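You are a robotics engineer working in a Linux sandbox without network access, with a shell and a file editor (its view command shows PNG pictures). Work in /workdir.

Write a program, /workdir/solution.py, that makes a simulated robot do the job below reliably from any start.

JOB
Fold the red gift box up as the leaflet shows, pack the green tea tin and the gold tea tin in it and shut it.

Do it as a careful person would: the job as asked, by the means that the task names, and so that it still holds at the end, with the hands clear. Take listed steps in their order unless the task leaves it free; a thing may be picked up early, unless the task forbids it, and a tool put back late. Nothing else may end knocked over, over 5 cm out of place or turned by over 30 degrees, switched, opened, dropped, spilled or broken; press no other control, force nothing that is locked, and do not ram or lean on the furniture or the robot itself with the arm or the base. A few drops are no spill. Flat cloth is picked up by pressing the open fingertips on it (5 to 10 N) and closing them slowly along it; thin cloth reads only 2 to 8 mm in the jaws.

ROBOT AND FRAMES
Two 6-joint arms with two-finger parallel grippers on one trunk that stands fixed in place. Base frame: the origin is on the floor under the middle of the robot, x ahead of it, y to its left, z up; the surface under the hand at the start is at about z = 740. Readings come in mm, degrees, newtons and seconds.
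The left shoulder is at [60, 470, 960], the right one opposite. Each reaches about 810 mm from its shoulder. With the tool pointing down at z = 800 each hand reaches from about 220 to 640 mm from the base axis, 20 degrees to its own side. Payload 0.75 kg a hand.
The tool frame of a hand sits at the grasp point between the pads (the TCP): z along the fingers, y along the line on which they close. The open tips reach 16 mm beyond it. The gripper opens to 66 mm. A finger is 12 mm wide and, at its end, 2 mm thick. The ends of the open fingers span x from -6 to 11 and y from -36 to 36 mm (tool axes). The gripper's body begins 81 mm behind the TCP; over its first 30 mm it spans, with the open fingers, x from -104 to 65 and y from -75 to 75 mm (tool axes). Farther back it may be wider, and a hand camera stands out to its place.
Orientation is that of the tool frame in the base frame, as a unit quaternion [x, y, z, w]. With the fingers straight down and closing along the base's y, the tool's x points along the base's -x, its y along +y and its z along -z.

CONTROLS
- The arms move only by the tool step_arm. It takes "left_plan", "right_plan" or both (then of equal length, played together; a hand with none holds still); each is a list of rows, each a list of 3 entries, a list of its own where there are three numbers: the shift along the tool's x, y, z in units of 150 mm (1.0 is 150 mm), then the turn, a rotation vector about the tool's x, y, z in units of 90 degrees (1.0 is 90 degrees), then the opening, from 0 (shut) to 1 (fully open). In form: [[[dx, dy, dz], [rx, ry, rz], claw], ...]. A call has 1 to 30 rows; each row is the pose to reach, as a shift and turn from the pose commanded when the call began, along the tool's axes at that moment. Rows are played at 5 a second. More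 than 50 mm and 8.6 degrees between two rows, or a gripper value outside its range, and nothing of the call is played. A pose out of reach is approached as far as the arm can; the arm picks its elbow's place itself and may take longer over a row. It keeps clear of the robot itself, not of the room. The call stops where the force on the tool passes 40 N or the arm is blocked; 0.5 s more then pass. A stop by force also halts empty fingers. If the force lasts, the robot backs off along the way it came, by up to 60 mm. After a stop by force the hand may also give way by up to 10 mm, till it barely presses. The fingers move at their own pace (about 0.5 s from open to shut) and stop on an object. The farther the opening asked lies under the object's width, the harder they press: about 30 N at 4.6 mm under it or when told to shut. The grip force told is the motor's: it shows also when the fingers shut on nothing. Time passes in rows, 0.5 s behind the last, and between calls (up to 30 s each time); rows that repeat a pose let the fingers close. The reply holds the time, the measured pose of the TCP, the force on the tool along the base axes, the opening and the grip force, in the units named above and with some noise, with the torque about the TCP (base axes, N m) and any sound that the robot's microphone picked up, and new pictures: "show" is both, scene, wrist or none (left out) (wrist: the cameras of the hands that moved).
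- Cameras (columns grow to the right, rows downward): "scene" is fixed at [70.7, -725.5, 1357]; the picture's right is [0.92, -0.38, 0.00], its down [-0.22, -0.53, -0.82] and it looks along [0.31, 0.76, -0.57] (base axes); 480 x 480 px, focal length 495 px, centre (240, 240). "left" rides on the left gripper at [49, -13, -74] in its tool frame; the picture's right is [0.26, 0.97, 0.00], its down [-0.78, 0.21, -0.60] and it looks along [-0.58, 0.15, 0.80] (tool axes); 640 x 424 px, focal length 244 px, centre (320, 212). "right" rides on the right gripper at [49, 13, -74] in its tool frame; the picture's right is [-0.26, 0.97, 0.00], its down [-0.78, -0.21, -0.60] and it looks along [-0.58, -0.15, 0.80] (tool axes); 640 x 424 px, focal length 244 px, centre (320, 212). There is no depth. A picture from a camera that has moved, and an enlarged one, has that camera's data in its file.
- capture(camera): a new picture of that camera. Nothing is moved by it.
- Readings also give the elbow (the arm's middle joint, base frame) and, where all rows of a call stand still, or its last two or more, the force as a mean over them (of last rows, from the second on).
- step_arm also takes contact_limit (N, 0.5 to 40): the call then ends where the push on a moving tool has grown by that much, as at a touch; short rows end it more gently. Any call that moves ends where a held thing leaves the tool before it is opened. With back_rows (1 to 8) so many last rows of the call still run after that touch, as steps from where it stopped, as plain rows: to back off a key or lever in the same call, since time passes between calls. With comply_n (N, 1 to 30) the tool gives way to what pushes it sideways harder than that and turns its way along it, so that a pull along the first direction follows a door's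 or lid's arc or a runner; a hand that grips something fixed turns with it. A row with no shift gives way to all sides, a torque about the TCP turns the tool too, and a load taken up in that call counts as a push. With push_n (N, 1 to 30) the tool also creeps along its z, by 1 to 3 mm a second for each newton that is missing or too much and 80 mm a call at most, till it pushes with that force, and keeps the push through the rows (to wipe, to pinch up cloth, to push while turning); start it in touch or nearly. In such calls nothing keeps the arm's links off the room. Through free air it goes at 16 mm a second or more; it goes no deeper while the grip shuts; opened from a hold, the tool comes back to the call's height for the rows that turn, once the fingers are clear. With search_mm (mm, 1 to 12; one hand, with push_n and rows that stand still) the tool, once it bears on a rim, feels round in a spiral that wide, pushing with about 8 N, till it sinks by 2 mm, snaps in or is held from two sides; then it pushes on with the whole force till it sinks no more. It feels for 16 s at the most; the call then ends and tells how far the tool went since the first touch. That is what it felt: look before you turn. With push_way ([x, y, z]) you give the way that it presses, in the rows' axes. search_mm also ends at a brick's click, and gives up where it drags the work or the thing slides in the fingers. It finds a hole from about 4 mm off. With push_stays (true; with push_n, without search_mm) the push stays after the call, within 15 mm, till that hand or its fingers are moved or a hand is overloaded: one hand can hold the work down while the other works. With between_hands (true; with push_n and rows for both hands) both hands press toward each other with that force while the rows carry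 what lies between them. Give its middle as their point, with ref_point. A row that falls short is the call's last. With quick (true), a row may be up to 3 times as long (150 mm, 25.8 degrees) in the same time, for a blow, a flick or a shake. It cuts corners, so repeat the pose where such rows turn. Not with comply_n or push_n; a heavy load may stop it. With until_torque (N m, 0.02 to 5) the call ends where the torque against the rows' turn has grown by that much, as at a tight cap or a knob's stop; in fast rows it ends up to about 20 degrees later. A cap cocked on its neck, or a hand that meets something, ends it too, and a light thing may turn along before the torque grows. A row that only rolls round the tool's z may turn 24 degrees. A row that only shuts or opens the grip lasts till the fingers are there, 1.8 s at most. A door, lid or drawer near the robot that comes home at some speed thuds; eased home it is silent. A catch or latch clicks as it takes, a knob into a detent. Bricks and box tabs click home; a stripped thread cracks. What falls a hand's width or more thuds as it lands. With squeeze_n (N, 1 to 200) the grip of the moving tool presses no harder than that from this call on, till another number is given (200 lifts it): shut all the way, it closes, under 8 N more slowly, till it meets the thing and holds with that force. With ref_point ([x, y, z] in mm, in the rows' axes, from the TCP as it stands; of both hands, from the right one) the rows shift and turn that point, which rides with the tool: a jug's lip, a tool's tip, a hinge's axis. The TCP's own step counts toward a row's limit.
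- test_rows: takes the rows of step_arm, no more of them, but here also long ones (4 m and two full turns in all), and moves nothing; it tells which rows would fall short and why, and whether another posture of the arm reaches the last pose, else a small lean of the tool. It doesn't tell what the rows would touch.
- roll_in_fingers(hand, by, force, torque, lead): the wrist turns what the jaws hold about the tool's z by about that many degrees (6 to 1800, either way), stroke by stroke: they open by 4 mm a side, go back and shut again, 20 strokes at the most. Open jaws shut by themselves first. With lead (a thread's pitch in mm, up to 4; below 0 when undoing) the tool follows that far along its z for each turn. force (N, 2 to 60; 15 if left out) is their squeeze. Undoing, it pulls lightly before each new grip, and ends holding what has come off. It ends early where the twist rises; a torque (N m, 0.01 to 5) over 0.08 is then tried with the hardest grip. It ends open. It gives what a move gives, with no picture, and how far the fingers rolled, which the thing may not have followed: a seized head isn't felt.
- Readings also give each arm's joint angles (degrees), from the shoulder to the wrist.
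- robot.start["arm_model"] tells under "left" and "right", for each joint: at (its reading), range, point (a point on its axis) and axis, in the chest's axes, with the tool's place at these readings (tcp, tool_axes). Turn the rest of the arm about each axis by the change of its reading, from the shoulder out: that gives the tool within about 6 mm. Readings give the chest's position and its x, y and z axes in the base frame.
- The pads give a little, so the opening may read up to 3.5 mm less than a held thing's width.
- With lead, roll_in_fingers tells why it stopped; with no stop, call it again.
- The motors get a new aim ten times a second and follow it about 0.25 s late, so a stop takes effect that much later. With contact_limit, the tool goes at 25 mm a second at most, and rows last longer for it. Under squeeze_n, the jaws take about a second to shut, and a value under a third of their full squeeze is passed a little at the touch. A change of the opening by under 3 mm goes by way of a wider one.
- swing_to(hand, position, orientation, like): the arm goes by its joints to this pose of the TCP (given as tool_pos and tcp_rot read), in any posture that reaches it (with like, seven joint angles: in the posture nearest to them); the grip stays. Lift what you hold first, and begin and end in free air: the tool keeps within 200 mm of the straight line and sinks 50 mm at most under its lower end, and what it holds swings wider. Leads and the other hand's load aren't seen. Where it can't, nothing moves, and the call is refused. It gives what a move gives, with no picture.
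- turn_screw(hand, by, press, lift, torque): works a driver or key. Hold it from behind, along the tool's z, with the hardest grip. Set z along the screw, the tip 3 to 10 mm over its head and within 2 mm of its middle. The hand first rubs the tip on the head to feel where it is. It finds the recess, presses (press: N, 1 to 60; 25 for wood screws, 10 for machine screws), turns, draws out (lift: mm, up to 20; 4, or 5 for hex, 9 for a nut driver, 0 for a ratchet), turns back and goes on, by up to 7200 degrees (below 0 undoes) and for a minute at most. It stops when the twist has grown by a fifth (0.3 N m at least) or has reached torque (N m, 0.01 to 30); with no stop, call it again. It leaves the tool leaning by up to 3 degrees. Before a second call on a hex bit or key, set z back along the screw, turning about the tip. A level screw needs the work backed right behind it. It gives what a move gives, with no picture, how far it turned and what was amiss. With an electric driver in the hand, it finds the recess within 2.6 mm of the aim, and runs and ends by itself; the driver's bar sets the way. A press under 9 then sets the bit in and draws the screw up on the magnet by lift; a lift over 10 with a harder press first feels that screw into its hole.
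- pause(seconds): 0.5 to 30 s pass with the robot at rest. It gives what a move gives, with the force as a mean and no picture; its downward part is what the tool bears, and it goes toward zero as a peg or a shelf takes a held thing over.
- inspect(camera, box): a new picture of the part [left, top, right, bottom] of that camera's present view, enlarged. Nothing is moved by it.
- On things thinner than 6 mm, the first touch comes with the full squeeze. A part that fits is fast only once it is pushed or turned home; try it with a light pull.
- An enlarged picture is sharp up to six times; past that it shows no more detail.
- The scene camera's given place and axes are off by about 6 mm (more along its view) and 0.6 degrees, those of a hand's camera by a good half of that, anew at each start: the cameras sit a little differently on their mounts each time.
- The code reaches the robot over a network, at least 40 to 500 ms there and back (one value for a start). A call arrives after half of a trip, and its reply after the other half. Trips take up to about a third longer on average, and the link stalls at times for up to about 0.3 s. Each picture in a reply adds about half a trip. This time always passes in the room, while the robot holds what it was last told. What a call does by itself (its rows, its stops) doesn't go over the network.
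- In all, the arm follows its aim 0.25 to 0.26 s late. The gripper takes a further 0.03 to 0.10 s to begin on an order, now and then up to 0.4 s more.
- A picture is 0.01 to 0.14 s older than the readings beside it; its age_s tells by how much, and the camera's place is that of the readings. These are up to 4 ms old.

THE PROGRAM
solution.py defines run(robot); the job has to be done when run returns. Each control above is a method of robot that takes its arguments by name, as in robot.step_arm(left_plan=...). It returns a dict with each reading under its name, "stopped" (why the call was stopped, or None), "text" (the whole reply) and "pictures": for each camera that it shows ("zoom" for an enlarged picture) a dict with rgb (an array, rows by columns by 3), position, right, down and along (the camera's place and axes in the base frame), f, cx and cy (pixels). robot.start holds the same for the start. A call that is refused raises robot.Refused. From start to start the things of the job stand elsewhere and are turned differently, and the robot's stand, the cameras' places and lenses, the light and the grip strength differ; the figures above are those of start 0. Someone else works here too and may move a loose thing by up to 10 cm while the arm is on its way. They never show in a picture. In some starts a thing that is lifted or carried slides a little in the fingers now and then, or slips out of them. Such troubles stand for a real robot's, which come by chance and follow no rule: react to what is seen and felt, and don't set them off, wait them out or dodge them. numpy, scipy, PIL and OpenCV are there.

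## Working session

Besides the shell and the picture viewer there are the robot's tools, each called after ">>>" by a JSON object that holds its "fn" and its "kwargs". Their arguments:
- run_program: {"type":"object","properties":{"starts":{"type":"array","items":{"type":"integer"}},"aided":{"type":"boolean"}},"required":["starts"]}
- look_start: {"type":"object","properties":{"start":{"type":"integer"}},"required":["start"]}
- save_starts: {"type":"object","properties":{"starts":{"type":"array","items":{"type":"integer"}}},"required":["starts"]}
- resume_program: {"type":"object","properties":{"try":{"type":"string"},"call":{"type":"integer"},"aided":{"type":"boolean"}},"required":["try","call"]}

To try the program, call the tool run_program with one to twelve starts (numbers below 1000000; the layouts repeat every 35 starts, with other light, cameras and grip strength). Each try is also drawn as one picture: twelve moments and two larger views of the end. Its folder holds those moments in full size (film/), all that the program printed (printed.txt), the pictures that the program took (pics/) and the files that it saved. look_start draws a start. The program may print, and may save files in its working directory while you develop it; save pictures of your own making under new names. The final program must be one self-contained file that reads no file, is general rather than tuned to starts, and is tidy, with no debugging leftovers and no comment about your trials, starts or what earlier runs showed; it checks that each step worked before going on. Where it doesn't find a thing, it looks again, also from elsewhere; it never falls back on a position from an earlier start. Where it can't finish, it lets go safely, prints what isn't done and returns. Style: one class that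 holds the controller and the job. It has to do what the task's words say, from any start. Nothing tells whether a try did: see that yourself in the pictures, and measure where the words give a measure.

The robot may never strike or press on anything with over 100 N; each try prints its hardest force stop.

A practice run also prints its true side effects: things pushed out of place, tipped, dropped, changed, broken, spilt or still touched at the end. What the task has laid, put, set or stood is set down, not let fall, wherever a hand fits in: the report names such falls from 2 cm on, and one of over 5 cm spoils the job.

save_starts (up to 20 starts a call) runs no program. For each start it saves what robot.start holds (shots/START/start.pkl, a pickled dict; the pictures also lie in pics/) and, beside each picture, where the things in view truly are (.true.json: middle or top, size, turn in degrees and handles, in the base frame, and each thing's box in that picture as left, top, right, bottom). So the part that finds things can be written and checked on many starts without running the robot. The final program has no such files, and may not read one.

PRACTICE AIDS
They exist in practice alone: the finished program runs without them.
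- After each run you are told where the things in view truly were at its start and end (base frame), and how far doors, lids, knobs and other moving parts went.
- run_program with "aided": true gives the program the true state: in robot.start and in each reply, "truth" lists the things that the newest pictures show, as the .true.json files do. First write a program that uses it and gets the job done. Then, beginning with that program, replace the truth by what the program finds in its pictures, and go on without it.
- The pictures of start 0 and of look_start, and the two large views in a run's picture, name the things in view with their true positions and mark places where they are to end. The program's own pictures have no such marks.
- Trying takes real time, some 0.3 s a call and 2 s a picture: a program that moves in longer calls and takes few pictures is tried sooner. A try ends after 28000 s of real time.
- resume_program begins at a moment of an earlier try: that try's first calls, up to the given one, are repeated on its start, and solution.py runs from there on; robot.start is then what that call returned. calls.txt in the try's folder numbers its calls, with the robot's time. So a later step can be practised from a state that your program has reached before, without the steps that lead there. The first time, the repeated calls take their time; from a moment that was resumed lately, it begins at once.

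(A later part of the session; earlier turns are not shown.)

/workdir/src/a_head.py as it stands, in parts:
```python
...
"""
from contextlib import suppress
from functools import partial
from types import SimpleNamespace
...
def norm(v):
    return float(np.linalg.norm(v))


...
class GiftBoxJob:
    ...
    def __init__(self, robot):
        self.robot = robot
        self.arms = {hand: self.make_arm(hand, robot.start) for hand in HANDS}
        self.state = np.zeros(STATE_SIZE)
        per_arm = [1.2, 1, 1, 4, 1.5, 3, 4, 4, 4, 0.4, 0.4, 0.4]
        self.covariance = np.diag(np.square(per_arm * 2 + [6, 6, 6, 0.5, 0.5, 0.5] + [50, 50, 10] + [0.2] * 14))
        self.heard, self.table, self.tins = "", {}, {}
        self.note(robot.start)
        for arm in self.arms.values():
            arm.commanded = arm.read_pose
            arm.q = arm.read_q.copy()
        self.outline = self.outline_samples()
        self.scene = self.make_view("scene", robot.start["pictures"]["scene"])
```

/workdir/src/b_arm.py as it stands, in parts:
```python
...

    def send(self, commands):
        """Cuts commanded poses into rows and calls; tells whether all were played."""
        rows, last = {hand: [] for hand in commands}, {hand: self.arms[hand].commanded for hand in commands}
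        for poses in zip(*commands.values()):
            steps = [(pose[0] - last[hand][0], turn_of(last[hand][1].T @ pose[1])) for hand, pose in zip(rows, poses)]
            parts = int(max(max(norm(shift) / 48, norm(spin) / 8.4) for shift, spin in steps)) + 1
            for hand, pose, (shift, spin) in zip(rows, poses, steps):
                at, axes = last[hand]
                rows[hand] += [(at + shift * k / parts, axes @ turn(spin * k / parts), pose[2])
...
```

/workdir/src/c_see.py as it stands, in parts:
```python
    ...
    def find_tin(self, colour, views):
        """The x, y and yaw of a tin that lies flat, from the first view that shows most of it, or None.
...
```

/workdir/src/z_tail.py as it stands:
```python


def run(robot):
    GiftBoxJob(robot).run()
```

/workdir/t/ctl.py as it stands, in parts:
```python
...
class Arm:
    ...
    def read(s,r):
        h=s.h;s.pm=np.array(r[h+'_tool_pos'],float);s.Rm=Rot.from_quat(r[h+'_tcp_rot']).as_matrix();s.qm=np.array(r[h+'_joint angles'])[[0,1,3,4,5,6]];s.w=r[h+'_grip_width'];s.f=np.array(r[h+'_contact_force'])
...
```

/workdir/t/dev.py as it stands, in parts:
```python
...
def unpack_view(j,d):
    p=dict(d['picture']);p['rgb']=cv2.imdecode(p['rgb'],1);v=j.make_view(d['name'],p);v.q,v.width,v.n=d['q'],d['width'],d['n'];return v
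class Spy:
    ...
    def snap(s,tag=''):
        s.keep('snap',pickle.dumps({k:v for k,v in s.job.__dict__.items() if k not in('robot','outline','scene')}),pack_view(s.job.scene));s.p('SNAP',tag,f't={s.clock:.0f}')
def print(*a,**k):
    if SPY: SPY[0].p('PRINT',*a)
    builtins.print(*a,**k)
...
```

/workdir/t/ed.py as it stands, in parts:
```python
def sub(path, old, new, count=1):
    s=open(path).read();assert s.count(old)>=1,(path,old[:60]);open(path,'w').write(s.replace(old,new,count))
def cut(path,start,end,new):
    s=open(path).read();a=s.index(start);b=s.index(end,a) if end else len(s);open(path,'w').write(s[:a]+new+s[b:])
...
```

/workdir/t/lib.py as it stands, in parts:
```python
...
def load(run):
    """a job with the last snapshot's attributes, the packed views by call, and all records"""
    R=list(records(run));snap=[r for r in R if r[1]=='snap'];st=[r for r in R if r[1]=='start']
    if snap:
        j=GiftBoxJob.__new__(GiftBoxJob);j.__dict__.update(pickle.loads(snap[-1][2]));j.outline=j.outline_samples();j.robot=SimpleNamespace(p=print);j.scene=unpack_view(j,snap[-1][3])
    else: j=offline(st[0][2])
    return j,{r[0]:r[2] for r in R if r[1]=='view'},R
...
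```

View /workdir/t/m.png

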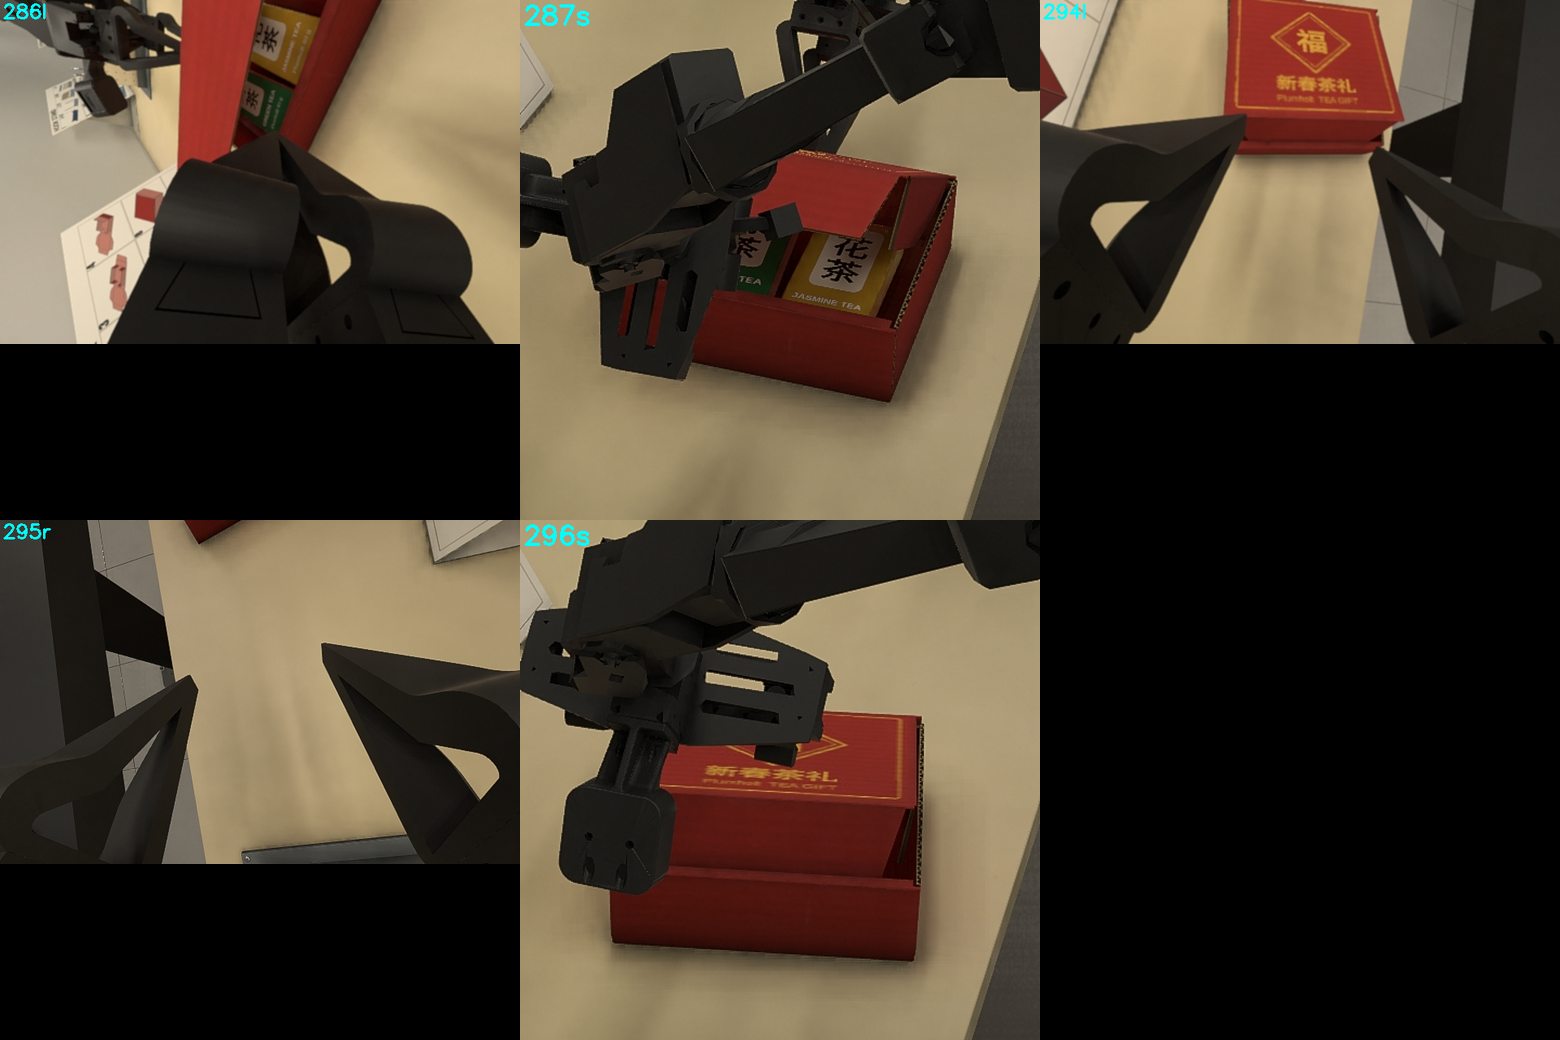

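```bash
cd /workdir; cat t/tb.py; python3 t/tb.py 2>&1 | tail -40; grep -n -A12 "pack the gold tin #0" runs/064_start19/out.txt | cut -c1-200; grep -A30 "pack the gold tin #0" runs/063_start11/out.txt | cut -c1-200
```

```text
exec(open('t/lib.py').read())
S=pickle.load(open('t/tset.pkl','rb'));j=offline(0)
for run in sorted({r['run'] for r in S if r['run']>'058'}):
    R=list(records(run));L={r[5][0]:r for r in R if r[1]=='look' and len(r[5])==2};out=[];seen=set()
    for r in S:
        if r['run']==run and r['n'] in L and r['n']<312+20*('32' in run) and r['colour']=='green':
            b,a,T=truth_of({'truth':L[r['n']][6]});t=r['truth']
            if b is None: continue
            rel=turn(-b[2]*UP)@(vec(*t['centre'])-vec(*b[:2],0))
            if abs(rel[:2]).max()>80: continue
            seen.add(r['colour'])
            j.arms=r['arms'];j.state=r['state'].copy();j.table=r['table'];p=j.find_tin(r['colour'],[unpack_view(j,r['view'])])
            C=np.array([j.in_box(c) for c in j.tin_corners(p)]);m=C.mean(0)
            out.append(f"{r['colour']} true {rel[0]:.0f},{rel[1]:.0f},{wrap(2*(t['yaw']-b[2]))/2:.0f} seen {m[0]:.0f},{m[1]:.0f} x{abs(C[:,0]).max():.0f} y{C[:,1].min():.0f}..{C[:,1].max():.0f}")
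    if out: print(run,' | '.join(out))
059_start20 green true -28,7,2 seen -30,10 x60 y-50..71
059_start22 green true -29,11,1 seen -29,12 x58 y-49..72 | green true -41,10,2 seen -40,12 x70 y-48..73
059_start25 green true -28,6,1 seen -29,8 x58 y-52..69 | green true -38,5,1 seen -39,7 x68 y-54..67
059_start9 green true -28,9,-1 seen -29,13 x58 y-47..74 | green true -40,12,-3 seen -40,13 x71 y-48..74
062_start0 green true -29,5,1 seen -30,9 x59 y-52..69 | green true -39,4,2 seen -38,7 x69 y-54..69
062_start1 green true -29,6,-2 seen -31,9 x60 y-52..69 | green true -40,4,1 seen -40,7 x70 y-53..68
062_start15 green true -27,-0,0 seen -28,2 x56 y-58..62 | green true -40,-5,4 seen -39,-1 x71 y-63..61
062_start2 green true -28,-0,1 seen -29,-1 x58 y-62..59 | green true -38,-3,2 seen -38,-4 x69 y-65..57
062_start21 green true -29,12,2 seen -30,14 x60 y-46..75 | green true -41,10,2 seen -41,12 x72 y-49..74
062_start32 green true -28,4,-1 seen -28,4 x58 y-57..64 | green true -39,1,2 seen -39,2 x69 y-59..63
062_start34 green true -30,6,0 seen -30,9 x58 y-51..69 | green true -40,5,0 seen -39,8 x68 y-53..68
062_start7 green true -30,8,-1 seen -31,9 x59 y-51..69 | green true -39,9,-3 seen -38,11 x69 y-50..73
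062_start8 green true -29,3,1 seen -29,6 x58 y-55..67 | green true -38,1,1 seen -37,4 x66 y-56..65
063_start10 green true -28,-1,0 seen -29,2 x57 y-58..62 | green true -39,-3,3 seen -40,0 x71 y-61..61
063_start11 green true -27,4,2 seen -26,7 x56 y-54..68 | green true -38,1,5 seen -38,5 x71 y-58..67
063_start12 green true -28,-3,1 seen -28,0 x58 y-60..61
063_start15 green true -27,-3,1 seen -27,-1 x57 y-61..60 | green true -40,-6,4 seen -39,-3 x72 y-65..59
063_start24 green true -28,-1,2 seen -28,1 x58 y-60..62 | green true -33,-4,3 seen -32,-3 x64 y-64..59
063_start27 green true -30,2,0 seen -29,5 x58 y-55..65 | green true -43,3,-2 seen -43,6 x74 y-55..67
063_start3 green true -28,1,2 seen -28,5 x57 y-56..65 | green true -41,-1,5 seen -40,2 x73 y-60..64
063_start5 green true -27,3,2 seen -28,7 x58 y-54..68 | green true -39,0,3 seen -39,4 x71 y-58..66
063_start6 green true -28,0,1 seen -29,3 x59 y-57..64 | green true -37,-2,2 seen -37,1 x68 y-60..62
063_start8 green true -30,4,1 seen -29,8 x58 y-53..68 | green true -41,2,4 seen -41,7 x74 y-55..68
60:[264] SNAP pack the gold tin #0 t=706
61-[266]    TIN gold [415.0, -338.0, 750.0] 90.0 0 err [-9.5  1.  -0.8] 
62-[268]    TIN gold [415.0, -338.0, 750.0] 90.0 0 err [-9.2  0.8 -0.2] 
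63-[282]    T [411.0, -1.0, -180.0, 0] s+=89 s-=91 fe+=90 fe-=90 front=90 top=82 inner=97 lid=25 w+=99 w-=100 flap=58 | err [-7.   0.7  0.1] 
64-[282]    TIN gold [379.0, -4.0, 753.0] -180.0 0 err [-6.8 -2.   0.5] 
65-[282]    TIN green [446.0, 7.0, 753.0] 3.0 0 err None TIN MISS
66-[285]    TIN green [446.0, 7.0, 753.0] 3.0 0 err None TIN MISS
67-[288]    TIN green [446.0, 7.0, 753.0] 3.0 0 err [ -3.5 -38.5  -1.5] TIN MISS
68-[292]    T [411.0, -1.0, -180.0, 0] s+=89 s-=91 fe+=90 fe-=90 front=90 top=82 inner=97 lid=25 w+=99 w-=100 flap=58 | err [-7.3  1.1 -0. ] 
69-[292] SNAP pack the green tin #0 t=772
70-[295]    TIN green [446.0, 7.0, 753.0] 3.0 0 err [-6.5  0.8  1. ] 
71-[297]    TIN green [446.0, 7.0, 753.0] 3.0 0 err [-6.5 -2.5  0.5] 
72-[299]    TIN green [446.0, 7.0, 753.0] 3.0 0 err [-7.   1.   0.5] 
[267] SNAP pack the gold tin #0 t=771
[269]    TIN gold [425.0, -402.0, 750.0] 140.0 0 err [5.2 2.5 1.2] 
[271]    TIN gold [425.0, -402.0, 750.0] 140.0 0 err [4.  1.5 0.8] 
[275]   > stopped in row 16 (right hand): the held thing left the tool; the commanded pose is now the measured one
[275] PRINT Could not pack the gold tin at this try: a move was stopped.
[281]    T [402.0, 0.0, 179.0, 0] s+=91 s-=91 fe+=90 fe-=90 front=90 top=82 inner=97 back=39 lid=24 w+=99 w-=100 flap=59 | err [1.4 0.6 0.8] 
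[281] SNAP pack the gold tin #1 t=802
[283]    TIN gold [432.0, -402.0, 750.0] 145.0 0 err [5.2 2.5 0.5] 
[285]    TIN gold [432.0, -402.0, 750.0] 145.0 0 err [3.  0.  0.2] 
[299]    T [399.0, 0.0, 179.0, 0] s+=89 s-=91 fe+=90 fe-=90 be-=93 front=90 top=82 inner=97 lid=24 w+=99 w-=100 flap=59 | err [1.9 0.2 0.6] 
[299]    TIN gold [366.0, -1.0, 753.0] 179.0 0 err [ 2.5 -3.5  0.8] 
[299]    TIN green [437.0, -2.0, 753.0] 4.0 0 err [ 2.2 -2.8  0.5] 
[304]    T [399.0, 0.0, 179.0, 0] s+=89 s-=91 fe+=90 fe-=90 front=90 top=82 inner=97 back=39 lid=24 w+=99 w-=100 flap=59 | err [1.7 0.7 0.4] 
[304] SNAP shut the lid #0 t=866
[312]    T [400.0, -1.0, 179.0, 0] s+=89 s-=91 be+=91 be-=93 front=90 top=82 inner=97 back=90 lid=55 w+=99 w-=100 flap=59 | err [1.3 2.2 0.6] be+=6
[323]    T [401.0, -2.0, 179.0, 0] s+=90 s-=91 fe+=90 fe-=90 front=90 top=82 inner=97 back=88 lid=95 w+=99 w-=100 flap=85 | err [1.5 2.8 0.2] lid=-4
[323] PRINT The box is folded, packed and shut.
[323] SNAP end t=925
[323] cpu 74.913136313
```

View /workdir/start0/pics/000_scene.png

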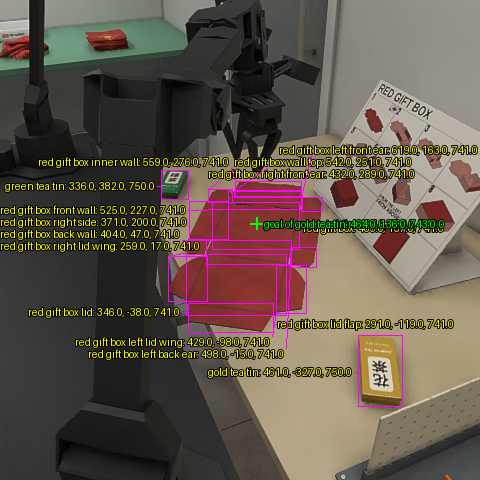

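```bash
cd /workdir; cat t/tv.py; cat t/lib.py; cat t/build.py; grep -n -A22 "pack the green tin #0 t=772" runs/064_start19/out.txt | cut -c1-200; python3 t/tv.py 064_start19:282:green 064_start19:288:green 064_start28:299:gold
```

```text
# tv.py RUN:CALL:colour ... : picture, evidence and fit of a tin
exec(open('t/lib.py').read())
ims=[]
for a in sys.argv[1:]:
    run,n,c=a.split(':');j,V,R=load(run);n=int(n)
    r=[r for r in R if r[1]=='tin' and r[2]==c and n in r[3]][0];j.state=r[4].copy();v=unpack_view(j,V[n])
    im=np.ascontiguousarray(v.picture['rgb']).copy();ev=j.tin_evidence(v,c);f=j.find_tin(c,[v])
    e=np.repeat(((ev+1)*127).astype('u1')[...,None],3,2).copy()
    t=r[5];print(a,f,t and t['centre'],t and t['yaw'])
    if f is not None:
        H=cv2.convexHull(project(j.camera(v),j.tin_corners(f,CARD))[0].astype('i4'));cv2.polylines(e,[H],True,(255,0,0));cv2.polylines(im,[H],True,(0,255,255))
    ims+=[im,e]
mont(ims,2,w=560)
import glob,sys,json
exec(''.join(open(f).read() for f in sorted(glob.glob('src/[a-y]_*.py')))+open('t/dev.py').read())
sys.path.insert(0,'t');from mont import mont;from logs import records
def offline(s):
    st=pickle.load(open(f'shots/{s}/start.pkl','rb')) if isinstance(s,int) else s
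    return GiftBoxJob(SimpleNamespace(start=st,p=print))
def overlay(j,view,state=None):
    im=np.ascontiguousarray(view.picture['rgb']).copy();cam=j.camera(view,state);P,d=project(cam,j.outline_points(cam,j.box_frames(state))[0])
    for p in P[d>10]:
        if abs(p).max()<2000: cv2.circle(im,(int(round(p[0])),int(round(p[1]))),0,(0,255,255),-1)
    return im
def load(run):
    """a job with the last snapshot's attributes, the packed views by call, and all records"""
    R=list(records(run));snap=[r for r in R if r[1]=='snap'];st=[r for r in R if r[1]=='start']
    if snap:
        j=GiftBoxJob.__new__(GiftBoxJob);j.__dict__.update(pickle.loads(snap[-1][2]));j.outline=j.outline_samples();j.robot=SimpleNamespace(p=print);j.scene=unpack_view(j,snap[-1][3])
    else: j=offline(st[0][2])
    return j,{r[0]:r[2] for r in R if r[1]=='view'},R
def true_state(j,truth):
    b,a,T=truth_of({'truth':truth});s=j.state.copy()
    for n,v in a.items(): s[SLOT[n]]=v
    if b: s[SLOT['box']]=b[:3]
    return s
# build.py EXPERIMENT [RUN CALL] | build.py final
import sys,glob,pickle,base64,zlib,numpy as np
sys.path.insert(0,'t');from logs import records
src=''.join(open(f).read() for f in sorted(glob.glob('src/[a-y]_*.py')))
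if sys.argv[1]=='final': open('solution.py','w').write(src+open('src/z_tail.py').read());sys.exit()
res=None
if len(sys.argv)>2:
    snaps={r[0]:r for r in records(sys.argv[2]) if r[1]=='snap'};n=int(sys.argv[3]) if len(sys.argv)>3 else max(snaps)
    pic={k:np.asarray(v).tolist() for k,v in snaps[n][3]['picture'].items() if k!='rgb'}
    res=(n,base64.b64encode(zlib.compress(snaps[n][2])).decode(),pic);print('resume',glob.glob(f'runs/{sys.argv[2]}*')[0],n)
open('solution.py','w').write(src+open('t/dev.py').read()+f'RESUME={res!r}\n'+open(f't/{sys.argv[1]}.py').read())
69:[292] SNAP pack the green tin #0 t=772
70-[295]    TIN green [446.0, 7.0, 753.0] 3.0 0 err [-6.5  0.8  1. ] 
71-[297]    TIN green [446.0, 7.0, 753.0] 3.0 0 err [-6.5 -2.5  0.5] 
72-[299]    TIN green [446.0, 7.0, 753.0] 3.0 0 err [-7.   1.   0.5] 
73-[301] PRINT Could not pack the green tin at this try: a finger has landed on the green tin.
74-[307]    T [413.0, -1.0, 179.0, 0] s+=89 s-=89 fe+=90 fe-=90 front=90 top=82 inner=97 lid=25 w+=99 w-=100 flap=58 | err [-7.5  1.4  0.3] s-=3
75-[307] SNAP pack the green tin #1 t=803
76-[310]    TIN green [448.0, 7.0, 753.0] 2.0 0 err [-6.8 -3.   1. ] 
77-[312]    TIN green [448.0, 7.0, 753.0] 2.0 0 err [-5.5 -0.5  3. ] 
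78-[325]    T [416.0, 0.0, 178.0, 0] s+=89 s-=89 fe+=90 fe-=90 front=90 top=82 inner=97 lid=25 w+=99 w-=100 flap=58 | err [-7.1 -0.7  0.7] s-=3
79-[325]    TIN gold [377.0, -1.0, 753.0] 179.0 0 err [-6.5 -4.  -0.8] 
80-[325]    TIN green [446.0, 1.0, 753.0] -3.0 0 err [-6.5 -4.   0.5] 
81-[330]    T [416.0, 0.0, 178.0, 0] s+=89 s-=89 fe+=90 fe-=90 front=90 top=82 inner=97 lid=25 w+=99 w-=100 flap=58 | err [-7.   1.1  0.3] s-=3
82-[330] SNAP shut the lid #0 t=855
83-[338]    T [417.0, 0.0, 179.0, 0] s+=89 s-=89 be+=92 be-=91 front=90 top=82 inner=97 back=90 lid=55 w+=99 w-=100 flap=58 | err [-7.6  2.2 -0.6] s-=3 be+=3 be-=4
84-[349]    T [417.0, 0.0, 179.0, 0] s+=90 s-=90 fe+=90 fe-=90 front=90 top=82 inner=97 lid=95 w+=98 w-=99 flap=85 | err [-6.9  2.4 -0.5] lid=-4
85-[349] PRINT The box is folded, packed and shut.
86-[349] SNAP end t=912
87-[349] cpu 64.16216666Traceback (most recent call last):
  File "/workdir/t/tv.py", line 6, in <module>
    r=[r for r in R if r[1]=='tin' and r[2]==c and n in r[3]][0];j.state=r[4].copy();v=unpack_view(j,V[n])
      ~~~~~~~~~~~~~~~~~~~~~~~~~~~~~~~~~~~~~~~~~~~~~~~~~~~~~~~^^^
IndexError: list index out of range
```

View /workdir/t/m.png

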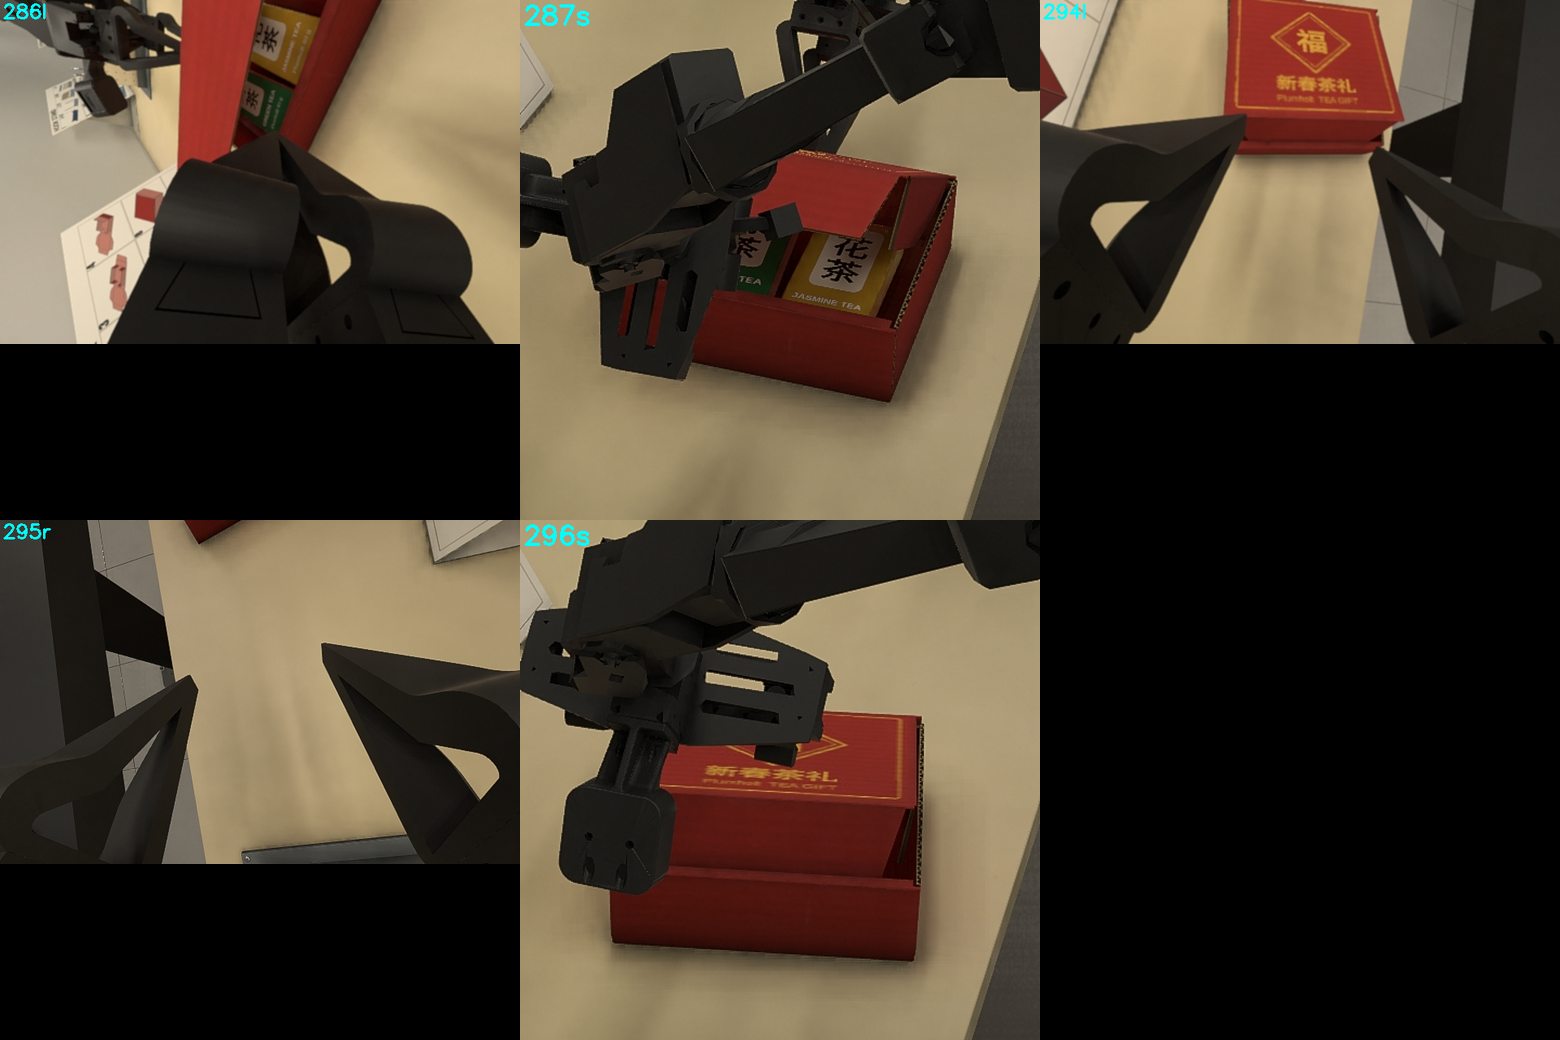

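```bash
cd /workdir; python3 t/tv.py 064_start19:281:green 064_start19:287:green 064_start28:299:gold 064_start28:296:gold
```

```text
064_start19:281:green None [446.0, 7.0, 753.0] 3.0
064_start19:287:green [442.5 -31.5   1.5] [446.0, 7.0, 753.0] 3.0
064_start28:299:gold [ 420.8 -632.   127.5] [379.0, -12.0, 753.0] -177.0
064_start28:296:gold None [379.0, -12.0, 753.0] -177.0
```

View /workdir/t/m.png

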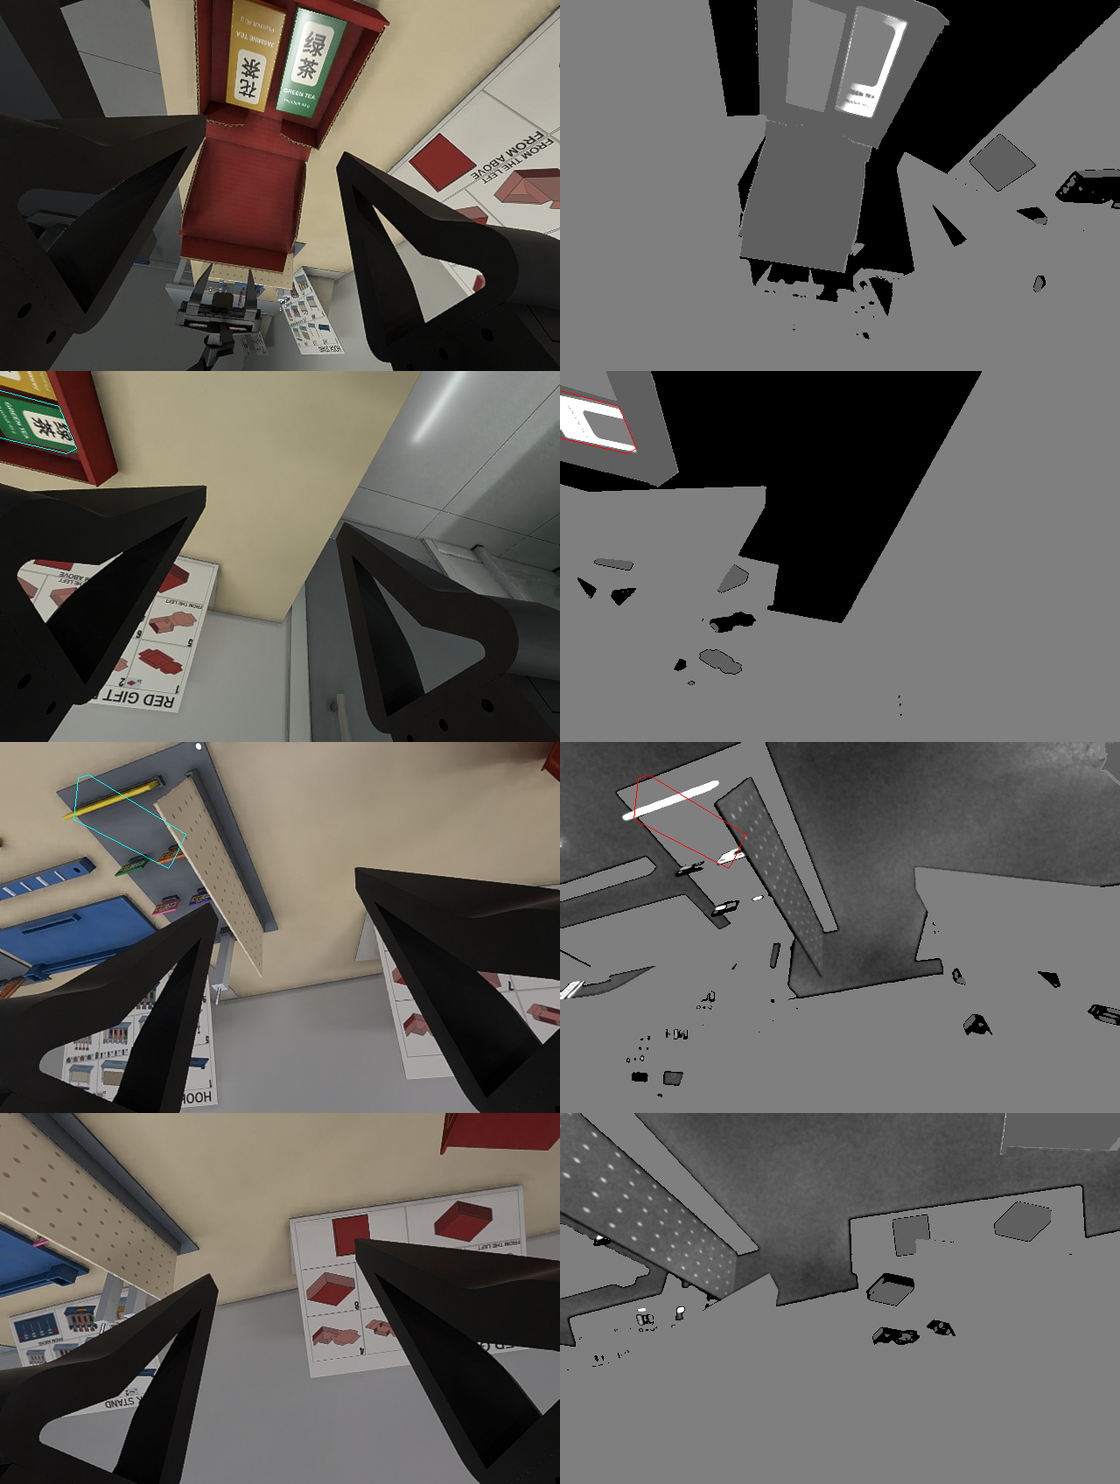

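```bash
cd /workdir; grep -h "PRINT Could" runs/06[2-4]*/out.txt | sed 's/^\[[0-9]*\] //' | sort | uniq -c | sort -rn; cat > t/dbg.py <<'E'
exec(open('t/lib.py').read())
j,V,R=load('064_start19');n=281;c='green'
r=[r for r in R if r[1]=='tin' and r[2]==c and n in r[3]][0];j.state=r[4].copy();v=unpack_view(j,V[n])
fs=j.find_shape
def w(*a,**k):
    o=fs(*a,**k);print(o);return o
j.find_shape=w
print(j.find_tin(c,[v]))
red, green, blue = (np.log(v.rgb + 8) - j.table[v.name]).transpose(2, 0, 1)
for p in ((335,60),(325,110),(345,30),(395,40),(360,110),(365,55),(280,30),(275,110),(290,90)): print(p,v.rgb[p[1],p[0]],round(float((red-green)[p[1],p[0]]),2),round(float((green-blue)[p[1],p[0]]),2),round(float(v.red[p[1],p[0]]),2))
E
python3 t/dbg.py; cat t/tt.py; cat t/tset.py
```

```text
      6 PRINT Could not pack the gold tin at this try: the gold tin does not keep its place.
      4 PRINT Could not roll the front wall at this try: a move was stopped.
      4 PRINT Could not pack the green tin at this try: a finger has landed on the green tin.
      4 PRINT Could not pack the gold tin at this try: a move was stopped.
      3 PRINT Could not pack the green tin at this try: a move was stopped.
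      3 PRINT Could not pack the gold tin at this try: the gold tin cannot be found.
      3 PRINT Could not pack the gold tin at this try: a finger has landed on the gold tin.
      2 PRINT Could not press the lid home at this try: a move was stopped.
      2 PRINT Could not pack the gold tin at this try: the gold tin has landed on something.
      2 PRINT Could not move the box at this try: the left arm does not reach.
      2 PRINT Could not move the box at this try: the front wall is not in the fingers.
      1 PRINT Could not shut the lid at this try: a move was stopped.
(np.float32(0.20572127), array([444.,   2.,  10.]))
(np.float32(0.49084517), array([444.,   2.,  10.]))
(np.float32(5.2981907e-08), array([  78., -388.,  100.]))
None
(335, 60) [213.4 231.1 218.9] -0.14 -0.15 -0.07
(325, 110) [174.9 201.  182.2] -0.2 -0.11 -0.12
(345, 30) [227.4 238.5 231.4] -0.11 -0.18 -0.04
(395, 40) [76.6 33.  30.7] 0.66 -0.15 0.49
(360, 110) [ 82.3 124.   95. ] -0.44 0.04 -0.31
(365, 55) [130.4 129.5 124.2] -0.06 -0.17 0.01
(280, 30) [144.5 114.3  53.5] 0.16 0.48 0.19
(275, 110) [185.8 181.8 165.7] -0.04 -0.12 0.02
(290, 90) [177.5 174.8 161.3] -0.05 -0.13 0.01
exec(open('t/lib.py').read())
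S=pickle.load(open('t/tset.pkl','rb'))
j=offline(0)
def prep(r):
    j.arms=r['arms'];j.state=r['state'].copy();j.table=r['table'];return unpack_view(j,r['view'])
def seen_share(r,v):
    t=r['truth'];P=np.array([(x,y,20) for x in np.linspace(-26,26,6) for y in np.linspace(-58,58,12)])@turn(t['yaw']*UP).T+vec(*t['centre'][:2],740)
    px,d=project(j.camera(v),P);b=sample(v.bright,px).ravel();rd=sample(v.red,px).ravel();return np.mean((d>0)&(b>60)&(rd<0.3))
def test(f,name,sel=None):
    miss=[];bad=[];false=[];E=[];sh=[]
    for k,r in enumerate(S):
        if sel and not sel(r): continue
        v=prep(r);t=r['truth']
        if t['tilt']>5: continue
        s=seen_share(r,v);p=f(r['colour'],v);tag=f"{r['run']}:{r['n']}:{r['colour']}"
        if p is None:
            if s>0.7: miss.append(tag+f'({s:.2f})')
            continue
        d=vec(*(p[:2]-t['centre'][:2]),wrap(2*(p[2]-t['yaw']))/2)
        if norm(d[:2])>45: false.append(tag)
        elif norm(d[:2])>18 or abs(d[2])>4: bad.append(tag+str(d.round()))
        else: E.append(d)
    E=np.array(E);print(name,'n',len(E),'rms',np.sqrt((E**2).mean(0)).round(2),'\n miss',len(miss),miss[:8],'\n bad',len(bad),bad[:12],'\n false',len(false),false[:8],flush=True)
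def new(colour,view,neg=0.25,thr=0.03,rb=0.08,share=0.5,margin=30,part=0.4):
    red, green, blue = (np.log(view.rgb + 8) - j.table[view.name]).transpose(2, 0, 1)
    yellow = green - blue
    tint = (np.minimum(green - red - 0.2, yellow + 0.25) if colour == "green" else np.min([yellow - thr, (red-blue-rb)*0.7, red - green + 0.1, 0.55-red+green],0))
    tint -= np.maximum(60 - view.bright, 0) / 150
    hidden = (view.bright < 70) & (view.red < 0.3) | (yellow < -0.1) & (view.red < 0.15)
    ev=np.clip(tint/0.12,np.where(hidden,0,-neg),1).astype('f4');cam=j.camera(view)
    s0,place=j.find_shape([view],[ev],[TIN_OUTLINE],TIN_HEIGHT-4,range(0,180,10))
    C=j.tin_corners(place);C=C+ (np.sign((C-C.mean(0))@turn(place[2]*UP))*[margin,margin,0])@turn(place[2]*UP).T
    near=np.zeros(ev.shape,'u1');cv2.fillConvexPoly(near,cv2.convexHull(np.clip(project(cam,C)[0],-3000,3000).astype('i4')),1)
    _,lab=cv2.connectedComponents(near&cv2.morphologyEx((tint>0.04).astype('u1'),cv2.MORPH_OPEN,np.ones((3,3),'u1')))
    core=np.zeros(ev.shape,'u1');cv2.fillConvexPoly(core,cv2.convexHull(np.clip(project(cam,j.tin_corners(place))[0],-3000,3000).astype('i4')),1)
    ins=np.bincount(lab[core>0],minlength=lab.max()+1);keep=ins>part*np.bincount(lab.ravel());keep[0]=False
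    pts=cv2.findNonZero(keep[lab].astype('u1'))
    if pts is None or s0<0.12: return None
    filled=np.zeros_like(near);cv2.fillConvexPoly(filled,cv2.convexHull(pts),1)
    ev=np.clip(tint / 0.12, np.where(hidden, 0, np.where(view.red > 0.3, -0.2, -1)), 1).astype(np.float32)
    ev=np.where(cv2.erode(filled,np.ones((3,3),'u1')),np.float32(1),ev)
    s1,place=j.find_shape([view],[ev],[TIN_OUTLINE],TIN_HEIGHT-4,range(0,180,10))
    new.s=(s0,s1);new.ev=ev
    if s1<share: return None
    sums=np.pad(ev,1).cumsum(1);floor=CARD*np.all(np.abs(j.in_box(vec(*place[:2],TABLE))[:2])<80)
    return climb(lambda p:enclosed(sums,project(cam,j.tin_corners(p,floor))[0]+1),place,vec(.25,.25,.25),(16,8,4,2,1))
if __name__=='__main__':
    if sys.argv[1]=='old': test(lambda c,v:j.find_tin(c,[v]),'old')
    else: test(partial(new,**eval(sys.argv[1])),sys.argv[1])
exec(open('t/lib.py').read())
out=[]
for d in sorted(glob.glob('runs/*/log.pkl')):
    run=d.split('/')[1]
    if int(run[:3])<50: continue
    try: j,V,R=load(run)
    except Exception as e: print(run,'skip',e);continue
    T=[r for r in R if r[1]=='tin']
    if not T or not any(r[1]=='start' for r in R): continue
    if not getattr(j,'table',None) or not isinstance(j.table,dict):
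        j.state=T[0][4].copy();j.table={h:j.table_colour([unpack_view(j,V[n]) for n in sorted(V) if n<10 and V[n]['name']==h]) for h in HANDS}
    k=0
    for r in T:
        for n in r[3]:
            if r[5] and V[n]['name'] in HANDS: out.append(dict(run=run,n=n,colour=r[2],state=r[4],truth=r[5],view=V[n],table=j.table,arms=j.arms));k+=1
    print(run,k,end='; ')
pickle.dump(out,open('t/tset.pkl','wb'));print(len(out))
```

```bash
cd /workdir; grep "Could not move the box" runs/06[2-4]*/out.txt | cut -c1-150; cat > t/dbg.py <<'E'
import glob,re,numpy as np
for f in sorted(glob.glob('runs/06[2-4]*/out.txt')+glob.glob('runs/05[5-9]*/out.txt')):
    last={};snap='';o=[]
    for l in open(f):
        if 'SNAP' in l: snap=l.strip()
        m=re.search(r'TIN (\w+) \[([-\d.]+), ([-\d.]+), ([-\d.]+)\] ([-\d.]+)',l)
        if m:
            p=np.array([float(x) for x in m.groups()[1:]]);c=m.group(1)
            if c in last and 12<np.linalg.norm((p-last[c])[:2])<150 and p[2]<752 : o.append(f'{c} {last[c][[0,1,3]]}->{p[[0,1,3]]} {l[:5]} in {snap[:38]}')
            last[c]=p
    if o: print(f[5:17],' | '.join(o))
E
python3 t/dbg.py | cut -c1-420
```

```text
runs/062_start8/out.txt:[383] PRINT Could not move the box at this try: the front wall is not in the fingers.
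runs/062_start8/out.txt:[390] PRINT Could not move the box at this try: the front wall is not in the fingers.
runs/062_start8/out.txt:[395] PRINT Could not move the box at this try: the left arm does not reach.
runs/062_start8/out.txt:[400] PRINT Could not move the box at this try: the left arm does not reach.
055_start0/o gold [ 461. -327.  148.]->[ 459. -354.  148.] [22]  in 
055_start13/ gold [ 649. -273.  160.]->[ 532. -273.  160.] [237] in [230] SNAP pack the gold tin #0 t=650
058_start0/o gold [ 461. -327.  148.]->[ 460. -354.  149.] [22]  in 
058_start1/o gold [ 414. -283.  138.]->[ 415. -295.  139.] [43]  in 
059_start1/o gold [ 414. -279.  138.]->[ 417. -298.  138.] [48]  in [41] SNAP clear the gold tin away #2 t | gold [ 417. -298.  138.]->[ 415. -316.  138.] [61]  in [54] SNAP clear the gold tin away #2 t
059_start2/o gold [ 395. -309.  -71.]->[ 394. -323.  -71.] [23]  in [16] SNAP clear the gold tin away #0 t
059_start20/ gold [ 564. -257.  115.]->[ 565. -275.  115.] [20]  in [13] SNAP clear the gold tin away #0 t | green [437. 413.   3.]->[361. 406.   3.] [293] in [288] SNAP pack the green tin #1 t=860 | gold [ 565. -275.  115.]->[ 542. -275.  115.] [324] in [317] SNAP pack the gold tin #0 t=931
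059_start25/ gold [ 618. -330. -164.]->[ 592. -329. -162.] [272] in [265] SNAP pack the gold tin #0 t=719 | gold [ 592. -329. -162.]->[ 545. -325. -162.] [281] in [265] SNAP pack the gold tin #0 t=719
059_start32/ green [326. 264.  48.]->[322. 325.  48.] [23]  in [16] SNAP clear the green tin away #0 
059_start8/o gold [ 400. -359. -166.]->[ 401. -371. -166.] [36]  in [29] SNAP clear the gold tin away #1 t
059_start9/o gold [ 394. -279.   65.]->[ 395. -301.   65.] [22]  in [15] SNAP clear the gold tin away #0 t
062_start0/o green [336. 382. -30.]->[331. 309. -31.] [237] in [233] SNAP pack the green tin #0 t=667
062_start1/o gold [ 410. -269.  138.]->[ 408. -349.   90.] [24]  in [13] SNAP clear the gold tin away #0 t
062_start15/ gold [ 426. -259.  144.]->[ 546. -278.  144.] [26]  in [15] SNAP clear the gold tin away #0 t
062_start2/o gold [ 395. -309.  -71.]->[ 394. -337.  -90.] [27]  in [16] SNAP clear the gold tin away #0 t
062_start21/ gold [ 395. -281.  150.]->[ 394. -341.   90.] [26]  in [15] SNAP clear the gold tin away #0 t
062_start32/ green [326. 264.  48.]->[384. 283.  90.] [27]  in [16] SNAP clear the green tin away #0 
062_start34/ gold [ 421. -312.   40.]->[ 524. -368.   89.] [24]  in [13] SNAP clear the gold tin away #0 t
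062_start7/o green [356. 403.  21.]->[374. 381.  89.] [27]  in [16] SNAP clear the green tin away #0 
062_start8/o gold [ 399. -350. -166.]->[ 407. -387.   90.] [27]  in [16] SNAP clear the gold tin away #0 t | green [ 624.  340. -129.]->[ 603.  339. -129.] [241] in [234] SNAP pack the green tin #0 t=623 | green [ 603.  339. -129.]->[ 574.  338. -129.] [250] in [234] SNAP pack the green tin #0 t=623 | green [ 574.  338. -129.]->[ 551.  336. -129.] [259] in [234] SNAP pack the green tin #0 t=623
063_start10/ green [485. 331. -26.]->[419. 353. -26.] [223] in [219] SNAP pack the green tin #0 t=664
063_start12/ gold [ 613. -256.  -20.]->[ 520. -253.  -20.] [250] in [243] SNAP pack the gold tin #0 t=682
063_start15/ gold [ 426. -259.  144.]->[ 556. -267.  144.] [26]  in [15] SNAP clear the gold tin away #0 t
063_start24/ gold [ 358. -303.   85.]->[ 368. -321.   90.] [26]  in [15] SNAP clear the gold tin away #0 t
063_start6/o gold [ 410. -311.   96.]->[ 410. -330.   90.] [23]  in [12] SNAP clear the gold tin away #0 t
063_start8/o gold [ 399. -350. -166.]->[ 408. -388.   89.] [27]  in [16] SNAP clear the gold tin away #0 t | green [ 624.  340. -129.]->[ 603.  339. -129.] [240] in [233] SNAP pack the green tin #0 t=624 | green [ 603.  339. -129.]->[ 580.  338. -129.] [249] in [233] SNAP pack the green tin #0 t=624 | green [ 580.  338. -129.]->[ 562.  335. -129.] [258] in [233] SNAP pack the green tin #0 t=624
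064_start12/ gold [ 613. -256.  -20.]->[ 520. -256.  -20.] [247] in [240] SNAP pack the gold tin #0 t=666
064_start15/ gold [ 426. -259.  144.]->[ 545. -278.  144.] [26]  in [15] SNAP clear the gold tin away #0 t
064_start24/ gold [ 358. -303.   85.]->[ 367. -323.   90.] [26]  in [15] SNAP clear the gold tin away #0 t
064_start26/ gold [ 578. -324.  162.]->[ 524. -275.  158.] [254] in [247] SNAP pack the gold tin #0 t=651
064_start28/ gold [ 551. -297.  106.]->[ 546. -317.  106.] [23]  in [12] SNAP clear the gold tin away #0 t
064_start30/ gold [ 427. -331. -119.]->[ 507. -361.  -91.] [24]  in [13] SNAP clear the gold tin away #0 t
```

```bash
cd /workdir; mkdir -p old/src_064; cp src/*.py old/src_064/; cat t/ed.py; cat > t/e1.py <<'E'
exec(open('t/ed.py').read())
sub(A,'''from contextlib import suppress
''','''import re
from contextlib import suppress
''')
sub(A,'''        self.heard, self.table, self.tins = "", {}, {}
''','''        self.heard, self.table, self.tins, self.stowed, self.fallen = "", {}, {}, {}, None
''')
cut(B,'''    def send(self, commands):''',None,'')
E
tail -c 300 src/b_arm.py
```

```text
def sub(path, old, new, count=1):
    s=open(path).read();assert s.count(old)>=1,(path,old[:60]);open(path,'w').write(s.replace(old,new,count))
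def cut(path,start,end,new):
    s=open(path).read();a=s.index(start);b=s.index(end,a) if end else len(s);open(path,'w').write(s[:a]+new+s[b:])
A,B,C,D,E,F=['src/'+n+'.py' for n in('a_head','b_arm','c_see','d_fold','e_pack','f_job')]
= batch[-1][:2]
            try:
                reply = self.robot.step_arm(**plans)
            except self.robot.Refused:
                return False
            self.note(reply)
            if reply["stopped"] or "out of reach" in reply["text"]:
                return False
        return True
```

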